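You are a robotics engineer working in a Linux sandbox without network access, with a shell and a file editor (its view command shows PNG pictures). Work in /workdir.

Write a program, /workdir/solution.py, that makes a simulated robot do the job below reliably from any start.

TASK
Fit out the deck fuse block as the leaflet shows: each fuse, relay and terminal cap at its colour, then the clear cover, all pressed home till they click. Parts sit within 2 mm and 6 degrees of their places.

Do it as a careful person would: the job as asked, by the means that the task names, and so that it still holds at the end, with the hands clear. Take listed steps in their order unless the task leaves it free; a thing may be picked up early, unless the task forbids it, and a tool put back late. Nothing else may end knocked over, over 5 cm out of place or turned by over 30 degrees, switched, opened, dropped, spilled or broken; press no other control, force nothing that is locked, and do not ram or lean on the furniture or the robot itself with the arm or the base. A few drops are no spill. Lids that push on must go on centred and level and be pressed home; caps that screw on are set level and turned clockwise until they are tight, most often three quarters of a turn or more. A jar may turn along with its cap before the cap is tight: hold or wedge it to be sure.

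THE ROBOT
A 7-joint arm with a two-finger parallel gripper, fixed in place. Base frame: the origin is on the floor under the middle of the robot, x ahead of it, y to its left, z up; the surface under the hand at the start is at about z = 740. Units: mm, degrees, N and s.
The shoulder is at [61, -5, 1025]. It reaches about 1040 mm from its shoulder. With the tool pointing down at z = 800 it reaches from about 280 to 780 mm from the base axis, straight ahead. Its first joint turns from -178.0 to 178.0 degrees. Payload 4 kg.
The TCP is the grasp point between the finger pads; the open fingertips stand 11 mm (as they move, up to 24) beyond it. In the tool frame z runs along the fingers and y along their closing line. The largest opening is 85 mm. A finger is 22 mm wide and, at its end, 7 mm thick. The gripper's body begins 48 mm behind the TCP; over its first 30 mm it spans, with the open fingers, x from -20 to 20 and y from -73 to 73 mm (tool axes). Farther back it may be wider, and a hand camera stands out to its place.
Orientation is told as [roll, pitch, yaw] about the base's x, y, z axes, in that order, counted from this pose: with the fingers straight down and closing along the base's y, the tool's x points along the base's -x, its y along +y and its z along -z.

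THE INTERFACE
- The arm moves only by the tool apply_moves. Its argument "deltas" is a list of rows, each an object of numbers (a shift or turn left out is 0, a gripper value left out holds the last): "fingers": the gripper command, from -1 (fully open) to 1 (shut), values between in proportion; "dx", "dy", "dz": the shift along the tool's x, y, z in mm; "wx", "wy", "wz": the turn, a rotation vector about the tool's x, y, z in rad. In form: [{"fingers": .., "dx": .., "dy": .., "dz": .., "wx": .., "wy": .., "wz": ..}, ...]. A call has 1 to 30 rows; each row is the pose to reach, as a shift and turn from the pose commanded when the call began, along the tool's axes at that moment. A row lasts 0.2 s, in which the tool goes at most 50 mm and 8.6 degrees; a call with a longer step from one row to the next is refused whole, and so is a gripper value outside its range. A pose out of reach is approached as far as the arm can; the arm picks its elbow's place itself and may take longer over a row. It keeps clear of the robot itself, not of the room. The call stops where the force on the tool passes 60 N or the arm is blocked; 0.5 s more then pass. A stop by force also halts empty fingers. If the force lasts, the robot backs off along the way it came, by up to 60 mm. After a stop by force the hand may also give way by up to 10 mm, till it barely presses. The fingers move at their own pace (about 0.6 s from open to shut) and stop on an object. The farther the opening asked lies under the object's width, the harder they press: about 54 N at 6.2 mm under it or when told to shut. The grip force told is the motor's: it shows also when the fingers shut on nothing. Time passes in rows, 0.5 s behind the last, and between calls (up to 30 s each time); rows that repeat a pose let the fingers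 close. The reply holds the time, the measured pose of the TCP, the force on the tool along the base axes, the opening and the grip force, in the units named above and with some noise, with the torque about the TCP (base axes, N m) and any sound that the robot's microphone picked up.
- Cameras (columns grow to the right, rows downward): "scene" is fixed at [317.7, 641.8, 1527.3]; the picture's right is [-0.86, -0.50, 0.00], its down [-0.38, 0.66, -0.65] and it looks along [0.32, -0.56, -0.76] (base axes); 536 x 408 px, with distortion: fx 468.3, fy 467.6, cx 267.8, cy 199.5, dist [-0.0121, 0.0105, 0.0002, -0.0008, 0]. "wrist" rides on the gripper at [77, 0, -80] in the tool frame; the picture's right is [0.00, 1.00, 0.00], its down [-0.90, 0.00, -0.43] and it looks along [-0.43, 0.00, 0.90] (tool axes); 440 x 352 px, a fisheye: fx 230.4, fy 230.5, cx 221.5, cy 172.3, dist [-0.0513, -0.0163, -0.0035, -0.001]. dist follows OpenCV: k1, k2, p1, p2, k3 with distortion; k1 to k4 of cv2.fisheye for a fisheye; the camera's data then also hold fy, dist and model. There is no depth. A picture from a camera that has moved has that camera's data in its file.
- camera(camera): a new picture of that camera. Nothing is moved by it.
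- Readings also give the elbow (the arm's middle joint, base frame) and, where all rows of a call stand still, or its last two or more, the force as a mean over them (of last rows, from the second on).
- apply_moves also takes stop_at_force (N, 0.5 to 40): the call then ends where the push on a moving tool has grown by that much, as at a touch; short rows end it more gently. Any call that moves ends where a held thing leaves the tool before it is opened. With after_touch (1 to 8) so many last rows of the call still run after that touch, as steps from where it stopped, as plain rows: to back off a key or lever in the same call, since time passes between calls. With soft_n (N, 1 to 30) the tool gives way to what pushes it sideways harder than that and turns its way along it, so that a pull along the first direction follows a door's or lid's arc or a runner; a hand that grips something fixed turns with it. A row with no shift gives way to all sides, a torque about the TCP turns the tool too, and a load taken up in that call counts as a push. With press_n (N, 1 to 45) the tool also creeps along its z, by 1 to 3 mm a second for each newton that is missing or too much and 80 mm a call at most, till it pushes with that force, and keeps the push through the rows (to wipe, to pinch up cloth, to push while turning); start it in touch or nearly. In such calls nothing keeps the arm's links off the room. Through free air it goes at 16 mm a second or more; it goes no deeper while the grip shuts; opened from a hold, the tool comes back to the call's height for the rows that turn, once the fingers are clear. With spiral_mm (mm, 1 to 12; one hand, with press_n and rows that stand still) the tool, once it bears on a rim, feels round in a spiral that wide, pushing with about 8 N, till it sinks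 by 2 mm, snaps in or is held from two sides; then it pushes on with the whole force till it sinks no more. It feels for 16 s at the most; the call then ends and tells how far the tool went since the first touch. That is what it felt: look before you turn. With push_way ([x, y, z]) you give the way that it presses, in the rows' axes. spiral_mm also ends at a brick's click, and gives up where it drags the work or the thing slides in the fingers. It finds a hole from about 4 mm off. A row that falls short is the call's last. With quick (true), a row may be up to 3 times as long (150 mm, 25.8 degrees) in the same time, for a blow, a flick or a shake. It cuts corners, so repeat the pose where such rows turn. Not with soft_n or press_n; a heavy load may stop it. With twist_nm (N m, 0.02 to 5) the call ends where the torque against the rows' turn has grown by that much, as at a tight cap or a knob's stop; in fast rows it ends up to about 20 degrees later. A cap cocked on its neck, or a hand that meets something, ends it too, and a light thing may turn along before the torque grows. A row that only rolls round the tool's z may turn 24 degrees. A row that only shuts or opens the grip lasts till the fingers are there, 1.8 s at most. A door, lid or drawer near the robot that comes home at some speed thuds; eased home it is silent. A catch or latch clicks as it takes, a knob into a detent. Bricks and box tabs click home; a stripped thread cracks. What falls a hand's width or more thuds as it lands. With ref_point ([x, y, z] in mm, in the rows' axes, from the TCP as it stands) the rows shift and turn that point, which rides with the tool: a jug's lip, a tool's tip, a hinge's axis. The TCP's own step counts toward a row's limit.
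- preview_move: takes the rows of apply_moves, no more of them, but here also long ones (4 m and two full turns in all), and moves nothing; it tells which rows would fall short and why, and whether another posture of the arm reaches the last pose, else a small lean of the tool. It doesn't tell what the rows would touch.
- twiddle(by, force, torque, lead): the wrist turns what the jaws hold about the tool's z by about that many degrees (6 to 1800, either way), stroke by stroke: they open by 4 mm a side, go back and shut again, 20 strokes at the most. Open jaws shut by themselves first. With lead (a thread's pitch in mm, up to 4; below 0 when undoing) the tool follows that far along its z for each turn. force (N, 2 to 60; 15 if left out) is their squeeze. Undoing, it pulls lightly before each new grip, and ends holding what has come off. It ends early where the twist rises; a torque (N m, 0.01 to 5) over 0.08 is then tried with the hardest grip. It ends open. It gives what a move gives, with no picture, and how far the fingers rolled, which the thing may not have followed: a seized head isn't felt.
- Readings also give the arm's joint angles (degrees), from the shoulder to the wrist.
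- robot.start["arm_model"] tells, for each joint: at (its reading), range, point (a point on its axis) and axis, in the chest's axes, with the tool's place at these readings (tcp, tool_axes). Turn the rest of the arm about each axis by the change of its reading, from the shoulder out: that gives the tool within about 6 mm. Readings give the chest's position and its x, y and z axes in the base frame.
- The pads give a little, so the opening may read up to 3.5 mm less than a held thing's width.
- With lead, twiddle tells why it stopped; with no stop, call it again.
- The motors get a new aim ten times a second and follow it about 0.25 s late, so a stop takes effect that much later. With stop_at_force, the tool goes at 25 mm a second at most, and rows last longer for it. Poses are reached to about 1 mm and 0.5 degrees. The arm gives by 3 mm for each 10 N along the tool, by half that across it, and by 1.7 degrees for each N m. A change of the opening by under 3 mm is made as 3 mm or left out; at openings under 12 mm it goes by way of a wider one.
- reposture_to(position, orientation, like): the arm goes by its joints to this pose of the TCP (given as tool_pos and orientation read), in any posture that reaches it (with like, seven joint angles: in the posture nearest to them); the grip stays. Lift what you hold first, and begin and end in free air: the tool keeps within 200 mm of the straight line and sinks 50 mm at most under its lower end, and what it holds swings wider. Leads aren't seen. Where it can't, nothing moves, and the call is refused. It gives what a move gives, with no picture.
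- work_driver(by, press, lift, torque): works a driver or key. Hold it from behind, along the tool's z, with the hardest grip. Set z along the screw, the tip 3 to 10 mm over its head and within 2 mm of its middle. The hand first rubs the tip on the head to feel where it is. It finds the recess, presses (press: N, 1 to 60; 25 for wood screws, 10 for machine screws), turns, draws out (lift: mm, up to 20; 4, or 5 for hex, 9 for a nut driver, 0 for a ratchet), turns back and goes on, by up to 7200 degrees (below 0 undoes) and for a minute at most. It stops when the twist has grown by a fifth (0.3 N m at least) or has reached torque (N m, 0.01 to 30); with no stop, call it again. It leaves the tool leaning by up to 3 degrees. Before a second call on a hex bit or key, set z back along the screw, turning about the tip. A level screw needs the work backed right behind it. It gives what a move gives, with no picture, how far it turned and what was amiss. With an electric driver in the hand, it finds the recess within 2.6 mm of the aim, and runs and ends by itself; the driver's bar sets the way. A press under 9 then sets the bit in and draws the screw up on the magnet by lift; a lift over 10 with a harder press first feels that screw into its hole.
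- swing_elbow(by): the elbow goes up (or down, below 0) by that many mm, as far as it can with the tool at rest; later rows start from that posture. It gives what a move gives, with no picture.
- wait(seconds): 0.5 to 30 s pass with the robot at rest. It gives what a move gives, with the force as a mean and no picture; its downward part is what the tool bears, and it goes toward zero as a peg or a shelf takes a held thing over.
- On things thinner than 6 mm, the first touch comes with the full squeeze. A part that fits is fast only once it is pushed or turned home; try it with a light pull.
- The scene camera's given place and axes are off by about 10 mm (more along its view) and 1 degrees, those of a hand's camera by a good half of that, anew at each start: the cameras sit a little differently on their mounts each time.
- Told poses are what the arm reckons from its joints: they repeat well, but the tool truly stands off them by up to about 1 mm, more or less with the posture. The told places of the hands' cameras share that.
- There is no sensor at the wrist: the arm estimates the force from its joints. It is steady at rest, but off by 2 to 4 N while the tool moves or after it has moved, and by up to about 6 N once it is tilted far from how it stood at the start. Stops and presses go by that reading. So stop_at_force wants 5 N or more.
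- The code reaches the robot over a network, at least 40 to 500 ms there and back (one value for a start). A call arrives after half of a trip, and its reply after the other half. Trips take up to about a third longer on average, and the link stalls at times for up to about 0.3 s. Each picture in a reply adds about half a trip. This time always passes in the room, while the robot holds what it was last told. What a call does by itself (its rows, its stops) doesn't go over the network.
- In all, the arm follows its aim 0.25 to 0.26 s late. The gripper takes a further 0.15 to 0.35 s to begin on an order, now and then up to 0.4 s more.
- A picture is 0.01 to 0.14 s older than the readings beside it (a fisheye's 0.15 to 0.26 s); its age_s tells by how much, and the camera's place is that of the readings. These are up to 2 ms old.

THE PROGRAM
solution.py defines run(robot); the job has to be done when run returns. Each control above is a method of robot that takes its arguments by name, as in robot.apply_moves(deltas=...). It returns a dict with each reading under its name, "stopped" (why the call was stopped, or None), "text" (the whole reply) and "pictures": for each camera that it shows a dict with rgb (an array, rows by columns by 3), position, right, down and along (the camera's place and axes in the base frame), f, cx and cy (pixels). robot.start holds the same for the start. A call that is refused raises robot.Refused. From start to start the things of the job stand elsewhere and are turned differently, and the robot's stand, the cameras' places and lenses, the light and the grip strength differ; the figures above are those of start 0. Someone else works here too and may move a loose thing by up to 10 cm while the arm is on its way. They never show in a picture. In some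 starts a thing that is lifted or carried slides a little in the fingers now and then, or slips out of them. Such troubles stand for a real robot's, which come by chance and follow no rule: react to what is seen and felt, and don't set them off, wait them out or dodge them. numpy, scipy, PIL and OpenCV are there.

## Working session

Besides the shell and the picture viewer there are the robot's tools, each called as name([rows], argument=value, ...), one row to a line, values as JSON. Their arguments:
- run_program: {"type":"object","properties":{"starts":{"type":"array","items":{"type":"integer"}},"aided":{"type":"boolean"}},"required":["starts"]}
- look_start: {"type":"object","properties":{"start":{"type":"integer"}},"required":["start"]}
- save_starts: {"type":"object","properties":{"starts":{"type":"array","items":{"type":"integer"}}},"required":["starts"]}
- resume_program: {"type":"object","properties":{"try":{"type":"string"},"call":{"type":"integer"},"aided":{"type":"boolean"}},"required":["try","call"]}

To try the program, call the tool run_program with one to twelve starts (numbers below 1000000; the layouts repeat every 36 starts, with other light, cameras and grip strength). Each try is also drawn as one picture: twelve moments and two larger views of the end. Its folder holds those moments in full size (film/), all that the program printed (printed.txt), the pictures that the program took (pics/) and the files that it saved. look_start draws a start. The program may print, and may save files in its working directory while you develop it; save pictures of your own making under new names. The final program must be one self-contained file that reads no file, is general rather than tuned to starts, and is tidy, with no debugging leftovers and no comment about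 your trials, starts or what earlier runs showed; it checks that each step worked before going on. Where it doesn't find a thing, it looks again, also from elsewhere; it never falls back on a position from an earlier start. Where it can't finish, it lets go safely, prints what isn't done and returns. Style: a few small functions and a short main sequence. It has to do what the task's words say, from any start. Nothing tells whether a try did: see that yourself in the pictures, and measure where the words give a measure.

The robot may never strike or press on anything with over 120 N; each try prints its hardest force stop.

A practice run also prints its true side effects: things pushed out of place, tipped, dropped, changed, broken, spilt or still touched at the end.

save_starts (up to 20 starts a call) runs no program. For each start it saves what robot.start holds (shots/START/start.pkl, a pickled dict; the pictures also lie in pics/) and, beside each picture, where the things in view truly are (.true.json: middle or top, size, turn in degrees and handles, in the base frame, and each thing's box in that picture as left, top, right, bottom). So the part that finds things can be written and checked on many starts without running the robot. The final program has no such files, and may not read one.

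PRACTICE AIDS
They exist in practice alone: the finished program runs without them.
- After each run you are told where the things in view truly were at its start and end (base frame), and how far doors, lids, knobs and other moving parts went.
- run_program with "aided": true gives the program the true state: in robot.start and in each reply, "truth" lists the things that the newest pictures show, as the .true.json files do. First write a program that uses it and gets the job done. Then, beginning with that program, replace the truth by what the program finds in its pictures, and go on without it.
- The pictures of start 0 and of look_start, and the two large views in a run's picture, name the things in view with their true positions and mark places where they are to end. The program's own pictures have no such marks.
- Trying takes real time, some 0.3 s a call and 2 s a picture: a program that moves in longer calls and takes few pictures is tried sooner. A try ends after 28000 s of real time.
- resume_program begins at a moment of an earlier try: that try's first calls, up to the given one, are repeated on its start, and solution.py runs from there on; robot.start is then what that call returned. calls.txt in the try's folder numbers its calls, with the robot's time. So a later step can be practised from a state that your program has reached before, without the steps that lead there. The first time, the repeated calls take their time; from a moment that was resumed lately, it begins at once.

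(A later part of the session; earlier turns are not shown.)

run_program(starts=[1,5,9,3,12,31], aided=true)

```text
start 1: the program ran to its end; ended at 981 s after 526 calls; force stops 0; side effects: none; picture: runs/018_start1/film.png
truly, at the start (base frame, mm): blue maxi fuse middle [478.0, -11.0, 753.0], turned -128.0 degrees; blue maxi fuse middle [580.0, 36.0, 767.0], turned -90.0 degrees; yellow maxi fuse middle [548.0, 130.0, 753.0], turned 29.0 degrees; yellow maxi fuse middle [580.0, 180.0, 767.0], turned -90.0 degrees; orange maxi fuse middle [510.0, 108.0, 767.0], turned -90.0 degrees; orange maxi fuse middle [580.0, 108.0, 767.0], turned -90.0 degrees; green maxi fuse middle [510.0, 144.0, 767.0], turned -90.0 degrees; green maxi fuse middle [580.0, 144.0, 767.0], turned -90.0 degrees; red maxi fuse middle [510.0, 72.0, 767.0], turned -90.0 degrees; red maxi fuse middle [580.0, 72.0, 767.0], turned -90.0 degrees; black plug-in relay middle [706.0, 175.0, 763.0], turned 50.0 degrees; grey plug-in relay middle [670.0, 103.0, 769.0], turned -90.0 degrees; black plug-in relay middle [740.0, 54.0, 763.0], turned -27.0 degrees; red terminal cap middle [528.0, -356.0, 761.0], turned -136.0 degrees; black terminal cap middle [512.0, -492.0, 761.0], turned -108.0 degrees; clear fuse cover middle [635.0, -415.0, 780.0], turned -90.0 degrees
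truly, at the end (base frame, mm): blue maxi fuse middle [647.0, -56.0, 791.0], turned -89.0 degrees; blue maxi fuse middle [595.0, -131.0, 791.0], turned -89.0 degrees; yellow maxi fuse middle [595.0, -106.0, 791.0], turned 91.0 degrees; yellow maxi fuse middle [646.0, -81.0, 791.0], turned -89.0 degrees; orange maxi fuse middle [647.0, -106.0, 791.0], turned 91.0 degrees; orange maxi fuse middle [595.0, -156.0, 791.0], turned 91.0 degrees; green maxi fuse middle [594.0, -56.0, 791.0], turned -89.0 degrees; green maxi fuse middle [647.0, -131.0, 791.0], turned 91.0 degrees; red maxi fuse middle [595.0, -81.0, 792.0], turned 91.0 degrees; red maxi fuse middle [647.0, -156.0, 791.0], turned -89.0 degrees; black plug-in relay middle [576.0, -211.0, 794.0], turned -89.0 degrees; grey plug-in relay middle [622.0, -211.0, 794.0], turned -89.0 degrees; black plug-in relay middle [668.0, -211.0, 794.0], turned 91.0 degrees; red terminal cap middle [654.0, -262.0, 792.0], turned 78.0 degrees; black terminal cap middle [590.0, -263.0, 792.0], turned 9.0 degrees; clear fuse cover middle [621.0, -106.0, 804.0], turned -89.0 degrees

start 5: the program ran to its end; ended at 1816 s after 891 calls; force stops 14, the hardest at 74 N; side effects: none; picture: runs/018_start5/film.png
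truly, at the start (base frame, mm): blue maxi fuse middle [480.0, 12.0, 753.0], turned -19.0 degrees; blue maxi fuse middle [580.0, 36.0, 767.0], turned -90.0 degrees; yellow maxi fuse middle [510.0, 180.0, 767.0], turned -90.0 degrees; yellow maxi fuse middle [580.0, 180.0, 767.0], turned -90.0 degrees; orange maxi fuse middle [510.0, 108.0, 767.0], turned -90.0 degrees; orange maxi fuse middle [580.0, 108.0, 767.0], turned -90.0 degrees; green maxi fuse middle [510.0, 144.0, 767.0], turned -90.0 degrees; green maxi fuse middle [580.0, 144.0, 767.0], turned -90.0 degrees; red maxi fuse middle [511.0, -45.0, 753.0], turned 99.0 degrees; red maxi fuse middle [580.0, 72.0, 767.0], turned -90.0 degrees; black plug-in relay middle [670.0, 165.0, 769.0], turned -90.0 degrees; grey plug-in relay middle [708.0, 102.0, 763.0], turned 7.0 degrees; black plug-in relay middle [670.0, 41.0, 769.0], turned -90.0 degrees; red terminal cap middle [531.0, -387.0, 761.0], turned -52.0 degrees; black terminal cap middle [532.0, -454.0, 761.0], turned -96.0 degrees; clear fuse cover middle [685.0, -457.0, 780.0], turned -134.0 degrees
truly, at the end (base frame, mm): blue maxi fuse middle [661.0, -132.0, 792.0], turned -86.0 degrees; blue maxi fuse middle [708.0, -53.0, 791.0], turned -86.0 degrees; yellow maxi fuse middle [659.0, -107.0, 791.0], turned -86.0 degrees; yellow maxi fuse middle [709.0, -78.0, 791.0], turned -86.0 degrees; orange maxi fuse middle [712.0, -103.0, 791.0], turned -86.0 degrees; orange maxi fuse middle [663.0, -157.0, 791.0], turned 94.0 degrees; green maxi fuse middle [656.0, -57.0, 791.0], turned -86.0 degrees; green maxi fuse middle [713.0, -128.0, 791.0], turned 94.0 degrees; red maxi fuse middle [657.0, -82.0, 791.0], turned 94.0 degrees; red maxi fuse middle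 [715.0, -153.0, 791.0], turned -86.0 degrees; black plug-in relay middle [580.0, -211.0, 767.0], turned 179.0 degrees; grey plug-in relay middle [693.0, -209.0, 793.0], turned 94.0 degrees; black plug-in relay middle [481.0, -116.0, 767.0], turned 2.0 degrees; red terminal cap middle [532.0, -387.0, 761.0], turned -52.0 degrees; black terminal cap middle [533.0, -454.0, 761.0], turned -96.0 degrees; clear fuse cover middle [686.0, -457.0, 780.0], turned -134.0 degrees
Stopped: the black relay isn't seated

start 9: the program ran to its end; ended at 1106 s after 551 calls; force stops 1, the hardest at 88 N; side effects: none; picture: runs/018_start9/film.png
truly, at the start (base frame, mm): blue maxi fuse middle [467.0, 82.0, 753.0], turned -108.0 degrees; blue maxi fuse middle [580.0, 86.0, 767.0], turned -90.0 degrees; yellow maxi fuse middle [537.0, 261.0, 753.0], turned -144.0 degrees; yellow maxi fuse middle [580.0, 230.0, 767.0], turned -90.0 degrees; orange maxi fuse middle [510.0, 158.0, 767.0], turned -90.0 degrees; orange maxi fuse middle [580.0, 158.0, 767.0], turned -90.0 degrees; green maxi fuse middle [545.0, 185.0, 761.0], turned 124.0 degrees; green maxi fuse middle [588.0, 272.0, 753.0], turned 19.0 degrees; red maxi fuse middle [510.0, 122.0, 767.0], turned -90.0 degrees; red maxi fuse middle [580.0, 122.0, 767.0], turned -90.0 degrees; black plug-in relay middle [640.0, 299.0, 763.0], turned 4.0 degrees; grey plug-in relay middle [670.0, 153.0, 769.0], turned -90.0 degrees; black plug-in relay middle [648.0, 82.0, 770.0], turned 136.0 degrees; red terminal cap middle [541.0, -287.0, 761.0], turned -57.0 degrees; black terminal cap middle [553.0, -391.0, 761.0], turned -85.0 degrees; clear fuse cover middle [685.0, -395.0, 780.0], turned -72.0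 degrees
truly, at the end (base frame, mm): blue maxi fuse middle [595.0, -121.0, 792.0], turned -88.0 degrees; blue maxi fuse middle [546.0, -198.0, 791.0], turned -88.0 degrees; yellow maxi fuse middle [596.0, -146.0, 791.0], turned -88.0 degrees; yellow maxi fuse middle [545.0, -173.0, 791.0], turned 92.0 degrees; orange maxi fuse middle [597.0, -171.0, 791.0], turned -88.0 degrees; orange maxi fuse middle [546.0, -223.0, 792.0], turned -88.0 degrees; green maxi fuse middle [598.0, -196.0, 791.0], turned -88.0 degrees; green maxi fuse middle [543.0, -123.0, 791.0], turned -88.0 degrees; red maxi fuse middle [544.0, -148.0, 791.0], turned -88.0 degrees; red maxi fuse middle [599.0, -221.0, 791.0], turned -88.0 degrees; black plug-in relay middle [570.0, 274.0, 758.0], turned 70.0 degrees; grey plug-in relay middle [575.0, -277.0, 793.0], turned 92.0 degrees; black plug-in relay middle [603.0, -35.0, 771.0], turned 135.0 degrees; red terminal cap middle [497.0, -404.0, 761.0], turned -58.0 degrees; black terminal cap middle [510.0, -510.0, 761.0], turned -85.0 degrees; clear fuse cover middle [643.0, -510.0, 780.0], turned -71.0 degrees
Stopped: there is no room to take the black relay

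start 3: the program ran to its end; ended at 1026 s after 502 calls; force stops 0; side effects: none; picture: runs/018_start3/film.png
truly, at the start (base frame, mm): blue maxi fuse middle [510.0, -64.0, 767.0], turned -90.0 degrees; blue maxi fuse middle [600.0, -87.0, 753.0], turned 1.0 degrees; yellow maxi fuse middle [478.0, 135.0, 753.0], turned 25.0 degrees; yellow maxi fuse middle [580.0, 80.0, 767.0], turned -90.0 degrees; orange maxi fuse middle [510.0, 8.0, 767.0], turned -90.0 degrees; orange maxi fuse middle [580.0, 8.0, 767.0], turned -90.0 degrees; green maxi fuse middle [564.0, 147.0, 753.0], turned 20.0 degrees; green maxi fuse middle [580.0, 44.0, 767.0], turned -90.0 degrees; red maxi fuse middle [510.0, -28.0, 767.0], turned -90.0 degrees; red maxi fuse middle [580.0, -28.0, 767.0], turned -90.0 degrees; black plug-in relay middle [649.0, 156.0, 763.0], turned 64.0 degrees; grey plug-in relay middle [670.0, 3.0, 769.0], turned -90.0 degrees; black plug-in relay middle [670.0, -59.0, 769.0], turned -90.0 degrees; red terminal cap middle [498.0, -392.0, 761.0], turned 19.0 degrees; black terminal cap middle [543.0, -525.0, 761.0], turned 127.0 degrees; clear fuse cover middle [635.0, -515.0, 780.0], turned -90.0 degrees
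truly, at the end (base frame, mm): blue maxi fuse middle [599.0, -230.0, 791.0], turned -90.0 degrees; blue maxi fuse middle [651.0, -155.0, 791.0], turned -90.0 degrees; yellow maxi fuse middle [652.0, -180.0, 791.0], turned -90.0 degrees; yellow maxi fuse middle [600.0, -205.0, 791.0], turned -90.0 degrees; orange maxi fuse middle [599.0, -255.0, 791.0], turned -90.0 degrees; orange maxi fuse middle [651.0, -205.0, 791.0], turned -90.0 degrees; green maxi fuse middle [652.0, -230.0, 791.0], turned -90.0 degrees; green maxi fuse middle [599.0, -155.0, 791.0], turned -90.0 degrees; red maxi fuse middle [651.0, -255.0, 791.0], turned -90.0 degrees; red maxi fuse middle [600.0, -180.0, 791.0], turned -90.0 degrees; black plug-in relay middle [672.0, -310.0, 794.0], turned -90.0 degrees; grey plug-in relay middle [625.0, -310.0, 794.0], turned -90.0 degrees; black plug-in relay middle [580.0, -310.0, 794.0], turned -90.0 degrees; red terminal cap middle [657.0, -361.0, 792.0], turned -108.0 degrees; black terminal cap middle [593.0, -361.0, 792.0], turned 33.0 degrees; clear fuse cover middle [625.0, -205.0, 804.0], turned -90.0 degrees

start 12: the program ran to its end; ended at 882 s after 493 calls; force stops 0; side effects: none; picture: runs/018_start12/film.png
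truly, at the start (base frame, mm): blue maxi fuse middle [476.0, -5.0, 753.0], turned 102.0 degrees; blue maxi fuse middle [580.0, 36.0, 767.0], turned -90.0 degrees; yellow maxi fuse middle [477.0, 217.0, 753.0], turned -19.0 degrees; yellow maxi fuse middle [552.0, 229.0, 753.0], turned -54.0 degrees; orange maxi fuse middle [510.0, 108.0, 767.0], turned -90.0 degrees; orange maxi fuse middle [580.0, 108.0, 767.0], turned -90.0 degrees; green maxi fuse middle [510.0, 144.0, 767.0], turned -90.0 degrees; green maxi fuse middle [580.0, 144.0, 767.0], turned -90.0 degrees; red maxi fuse middle [510.0, 72.0, 767.0], turned -90.0 degrees; red maxi fuse middle [548.0, 16.0, 753.0], turned 1.0 degrees; black plug-in relay middle [700.0, 204.0, 763.0], turned -61.0 degrees; grey plug-in relay middle [676.0, 136.0, 768.0], turned 90.0 degrees; black plug-in relay middle [670.0, 41.0, 769.0], turned -90.0 degrees; red terminal cap middle [483.0, -301.0, 761.0], turned -134.0 degrees; black terminal cap middle [479.0, -419.0, 761.0], turned -20.0 degrees; clear fuse cover middle [648.0, -394.0, 780.0], turned 43.0 degrees
truly, at the end (base frame, mm): blue maxi fuse middle [599.0, -130.0, 791.0], turned 90.0 degrees; blue maxi fuse middle [651.0, -55.0, 791.0], turned -90.0 degrees; yellow maxi fuse middle [599.0, -105.0, 791.0], turned -90.0 degrees; yellow maxi fuse middle [651.0, -80.0, 791.0], turned -90.0 degrees; orange maxi fuse middle [600.0, -155.0, 791.0], turned 90.0 degrees; orange maxi fuse middle [651.0, -105.0, 791.0], turned 90.0 degrees; green maxi fuse middle [651.0, -130.0, 791.0], turned -90.0 degrees; green maxi fuse middle [599.0, -55.0, 791.0], turned -90.0 degrees; red maxi fuse middle [599.0, -80.0, 791.0], turned -90.0 degrees; red maxi fuse middle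 [651.0, -155.0, 791.0], turned -90.0 degrees; black plug-in relay middle [671.0, -210.0, 794.0], turned -90.0 degrees; grey plug-in relay middle [625.0, -210.0, 794.0], turned -90.0 degrees; black plug-in relay middle [580.0, -210.0, 794.0], turned -90.0 degrees; red terminal cap middle [657.0, -261.0, 792.0], turned -17.0 degrees; black terminal cap middle [593.0, -261.0, 792.0], turned -62.0 degrees; clear fuse cover middle [625.0, -105.0, 804.0], turned 90.0 degrees

start 31: the program ran to its end; ended at 1076 s after 565 calls; force stops 0; side effects: none; picture: runs/018_start31/film.png
truly, at the start (base frame, mm): blue maxi fuse middle [546.0, 130.0, 753.0], turned 70.0 degrees; blue maxi fuse middle [580.0, 86.0, 767.0], turned -90.0 degrees; yellow maxi fuse middle [510.0, 230.0, 767.0], turned -90.0 degrees; yellow maxi fuse middle [572.0, 259.0, 753.0], turned -56.0 degrees; orange maxi fuse middle [510.0, 158.0, 767.0], turned -90.0 degrees; orange maxi fuse middle [580.0, 158.0, 767.0], turned -90.0 degrees; green maxi fuse middle [510.0, 194.0, 767.0], turned -90.0 degrees; green maxi fuse middle [580.0, 194.0, 767.0], turned -90.0 degrees; red maxi fuse middle [506.0, 18.0, 753.0], turned 22.0 degrees; red maxi fuse middle [580.0, 122.0, 767.0], turned -90.0 degrees; black plug-in relay middle [707.0, 222.0, 763.0], turned -69.0 degrees; grey plug-in relay middle [702.0, 149.0, 763.0], turned 49.0 degrees; black plug-in relay middle [775.0, 74.0, 758.0], turned -1.0 degrees; red terminal cap middle [491.0, -294.0, 761.0], turned 153.0 degrees; black terminal cap middle [496.0, -363.0, 761.0], turned -78.0 degrees; clear fuse cover middle [678.0, -378.0, 780.0], turned 124.0 degrees
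truly, at the end (base frame, mm): blue maxi fuse middle [651.0, -5.0, 791.0], turned -90.0 degrees; blue maxi fuse middle [599.0, -80.0, 791.0], turned -90.0 degrees; yellow maxi fuse middle [651.0, -30.0, 791.0], turned -90.0 degrees; yellow maxi fuse middle [599.0, -55.0, 791.0], turned 90.0 degrees; orange maxi fuse middle [651.0, -55.0, 791.0], turned -90.0 degrees; orange maxi fuse middle [599.0, -105.0, 791.0], turned 90.0 degrees; green maxi fuse middle [599.0, -5.0, 791.0], turned -90.0 degrees; green maxi fuse middle [651.0, -80.0, 791.0], turned -90.0 degrees; red maxi fuse middle [599.0, -30.0, 791.0], turned 90.0 degrees; red maxi fuse middle [651.0, -105.0, 791.0], turned 90.0 degrees; black plug-in relay middle [579.0, -160.0, 794.0], turned -90.0 degrees; grey plug-in relay middle [625.0, -160.0, 794.0], turned -90.0 degrees; black plug-in relay middle [671.0, -160.0, 794.0], turned -90.0 degrees; red terminal cap middle [657.0, -211.0, 792.0], turned -34.0 degrees; black terminal cap middle [593.0, -211.0, 792.0], turned -44.0 degrees; clear fuse cover middle [625.0, -55.0, 804.0], turned 90.0 degrees
```

```bash
cd /workdir
grep -n -E "TROUBLE|missing" runs/018_start{1,3,12,31,9}/dev.txt | cut -c10-170; echo; grep -n -B9 -m1 "TROUBLE.*force" runs/018_start9/dev.txt | cut -c1-170
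```

```text
start1/dev.txt:6:TROUBLE stopped in row 6: the held thing left the tool; the commanded pose is now the measured one
start1/dev.txt:7:missing []
start1/dev.txt:56:TROUBLE the yellow fuse has left the fingers
start1/dev.txt:57:missing []
start1/dev.txt:65:TROUBLE the fingers met something at the yellow fuse
start1/dev.txt:66:missing []
start1/dev.txt:201:TROUBLE the black relay doesn't go in
start1/dev.txt:203:missing []
start3/dev.txt:116:TROUBLE the green fuse isn't between the fingers
start3/dev.txt:117:missing []
start3/dev.txt:206:TROUBLE stopped in row 18: the held thing left the tool; the commanded pose is now the measured one
start3/dev.txt:207:missing []
start12/dev.txt:228:TROUBLE the black cap isn't where it was
start12/dev.txt:229:missing []
start31/dev.txt:147:TROUBLE stopped in row 5: the held thing left the tool; the commanded pose is now the measured one
start31/dev.txt:148:missing []
start9/dev.txt:149:TROUBLE stopped in row 6: the held thing left the tool; the commanded pose is now the measured one
start9/dev.txt:150:missing []
start9/dev.txt:202:TROUBLE stopped in row 4: the arm was blocked; the commanded pose is now the measured one
start9/dev.txt:203:missing []
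start9/dev.txt:217:TROUBLE the fingers met something at the black relay
start9/dev.txt:218:missing []
start9/dev.txt:225:TROUBLE stopped in row 6: the held thing left the tool; the commanded pose is now the measured one
start9/dev.txt:226:missing []
start9/dev.txt:231:TROUBLE the fingers met something at the black relay
start9/dev.txt:232:missing []
start9/dev.txt:240:TROUBLE the fingers met something at the clear cover
start9/dev.txt:241:missing []
start9/dev.txt:249:TROUBLE the fingers met something at the black relay
start9/dev.txt:250:missing []
start9/dev.txt:254:TROUBLE stopped in row 2: the force on the tool passed its limit at 88 N (the readings are from after the stop); the commanded pose is now the
start9/dev.txt:255:missing []
start9/dev.txt:260:TROUBLE the fingers met something at the clear cover
start9/dev.txt:261:missing []
start9/dev.txt:272:TROUBLE the fingers met something at the clear cover
start9/dev.txt:273:missing []
start9/dev.txt:280:TROUBLE stopped in row 3: the arm was blocked (hand on something outside); the commanded pose is now the measured one
start9/dev.txt:281:missing []

245-
246-== black relay [  -2. -170.    6.] st 3 cost 35 w 43 4.5 sl 20 20 [-145.   40.   -1.] t 903 pic 104
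247-confirm [ 0.   -0.4   0.63] 0.0
248-  at       [1.8 1.7 7.3] [ 0.1 -0.   0.2] lag [0. 0. 0.] F [-0. -2.  2.] w 52.6 stopped in row 7: the force on the tool changed by as much a
249-TROUBLE the fingers met something at the black relay
250-missing []
251-
252-== clear cover [ -56. -171.   -8.] st 3 cost 38 w 19 4.5 sl 0 0 [-145.   40.  -12.] t 937 pic 109
253-confirm [0. 0. 0.] 0.0
254:TROUBLE stopped in row 2: the force on the tool passed its limit at 88 N (the readings are from after the stop); the commanded pose is now the measured one
```

```bash
cd /workdir; grep -n -E "==|TROUBLE" runs/018_start5/dev.txt | tail -n 48 | cut -c1-140 | head -32
```

```text
59:== yellow fuse [-115.  335.    0.] st 0 cost 3 w 29.2 4.5 sl 7 8 [-26.  50.  24.] t 335 pic 43
69:== orange fuse [-45. 263.   1.] st 0 cost 2 w 29.2 4.5 sl 1 0 [-26.   0.  24.] t 370 pic 45
80:== orange fuse [-115.  263.    0.] st 0 cost 2 w 29.2 4.5 sl 0 0 [26. 50. 24.] t 410 pic 47
91:== green fuse [-115.  299.    1.] st 0 cost 1 w 8.9 4.5 sl 1 0 [-26. 100.  24.] t 443 pic 49
102:== green fuse [-45. 299.   0.] st 0 cost 2 w 29.2 4.5 sl 1 0 [26. 25. 24.] t 478 pic 51
113:== red fuse [-45. 227.   0.] st 0 cost 2 w 29.2 4.5 sl 1 0 [26.  0. 24.] t 516 pic 53
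124:== red fuse [-113.  104.  -19.] st 2 cost 24 w 29.2 4.5 sl 0 0 [-145.   40.  -19.] t 550 pic 55
132:== red fuse [-146.   39.  -19.] st 1 cost 14 w 29.2 4.5 sl 45 45 [-45. 335.   0.] t 582 pic 58
141:== red fuse [-45. 335.   0.] st 0 cost 2 w 29.2 4.5 sl 0 0 [-26.  75.  24.] t 616 pic 60
152:== grey relay [ 78. 256. -10.] st 2 cost 21 w 28 4.5 sl 0 0 [-145.   40.  -10.] t 650 pic 62
160:== grey relay [-145.   39.  -10.] st 1 cost 10 w 28 4.5 sl 45 45 [ 45. 258.   2.] t 679 pic 65
169:== grey relay [ 45. 258.   2.] st 0 cost 1 w 28 4.5 sl 0 0 [  0. -55.  26.] t 711 pic 67
182:== black relay [ 45. 196.   2.] st 0 cost 1 w 28 4.5 sl 1 0 [ 46. -55.  26.] t 755 pic 69
202:TROUBLE the black relay doesn't go in
206:== black relay [-145.   40.   -1.] st 0 cost 1 w 28 4.5 sl 0 0 [ 46. -55.  26.] t 854 pic 76
211:TROUBLE stopped in row 4: the held thing left the tool; the commanded pose is now the measured one
214:== black relay [ 45. 320.   2.] st 0 cost 1 w 28 4.5 sl 1 0 [-46. -55.  26.] t 892 pic 81
229:TROUBLE stopped in row 4: the force on the tool passed its limit at 60 N (the readings are from after the stop); the commanded pose is n
232:== black relay [-46. -55.  26.] st 0 cost 1 w 28 4.5 sl 0 0 [ 46. -55.  26.] t 971 pic 87
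238:TROUBLE stopped in row 3: the force on the tool passed its limit at 64 N (the readings are from after the stop); the commanded pose is n
242:== black relay [-146.  -29.   -1.] st 0 cost 1 w 28 4.5 sl 1 0 [ 46. -55.  26.] t 1025 pic 94
248:TROUBLE stopped in row 2: the force on the tool passed its limit at 73 N (the readings are from after the stop); the commanded pose is n
252:== black relay [-145.  -30.   -1.] st 0 cost 1 w 28 4.5 sl 1 0 [-46. -55.  26.] t 1082 pic 101
264:== black relay [-145.   40.   -1.] st 0 cost 2 w 28 4.5 sl 1 0 [ 46. -55.  26.] t 1131 pic 103
270:TROUBLE stopped in row 2: the force on the tool passed its limit at 64 N (the readings are from after the stop); the commanded pose is n
274:== black relay [-129.   75.   -9.] st 2 cost 21 w 28 4.5 sl 12 0 [-145.   40.  -10.] t 1181 pic 110
277:== black relay [-128.   72.   -9.] st 2 cost 21 w 28 4.5 sl 5 8 [-145.   40.  -10.] t 1185 pic 111
285:== black relay [-145.   42.  -10.] st 1 cost 10 w 28 4.5 sl 45 45 [ 45. 320.   2.] t 1216 pic 114
294:== black relay [ 45. 320.   2.] st 0 cost 1 w 28 4.5 sl 0 0 [ 46. -55.  26.] t 1248 pic 116
300:TROUBLE stopped in row 2: the force on the tool passed its limit at 74 N (the readings are from after the stop); the commanded pose is n
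304:== black relay [-145.   40.   -1.] st 0 cost 1 w 28 4.5 sl 1 0 [ 46. -55.  26.] t 1302 pic 123
310:TROUBLE stopped in row 2: the force on the tool passed its limit at 71 N (the readings are from after the stop); the commanded pose is n
```

```bash
cd /workdir; wc -l p/*.py src/dev.py; ls runs | tail -20
```

```text
  170 p/a_geo.py
  107 p/b_model.py
  120 p/c_arm.py
  223 p/d_view.py
  212 p/e_find.py
  107 p/f_bench.py
  177 p/g_plan.py
  174 p/h_work.py
   13 p/z_main.py
   18 src/dev.py
 1321 total
015_start17
015_start18
015_start2
015_start3
015_start4
015_start5
015_start7
015_start8
016_start1
016_start3
016_start5
016_start9
017_start1
018_start1
018_start12
018_start3
018_start31
018_start5
018_start9
lag9
```

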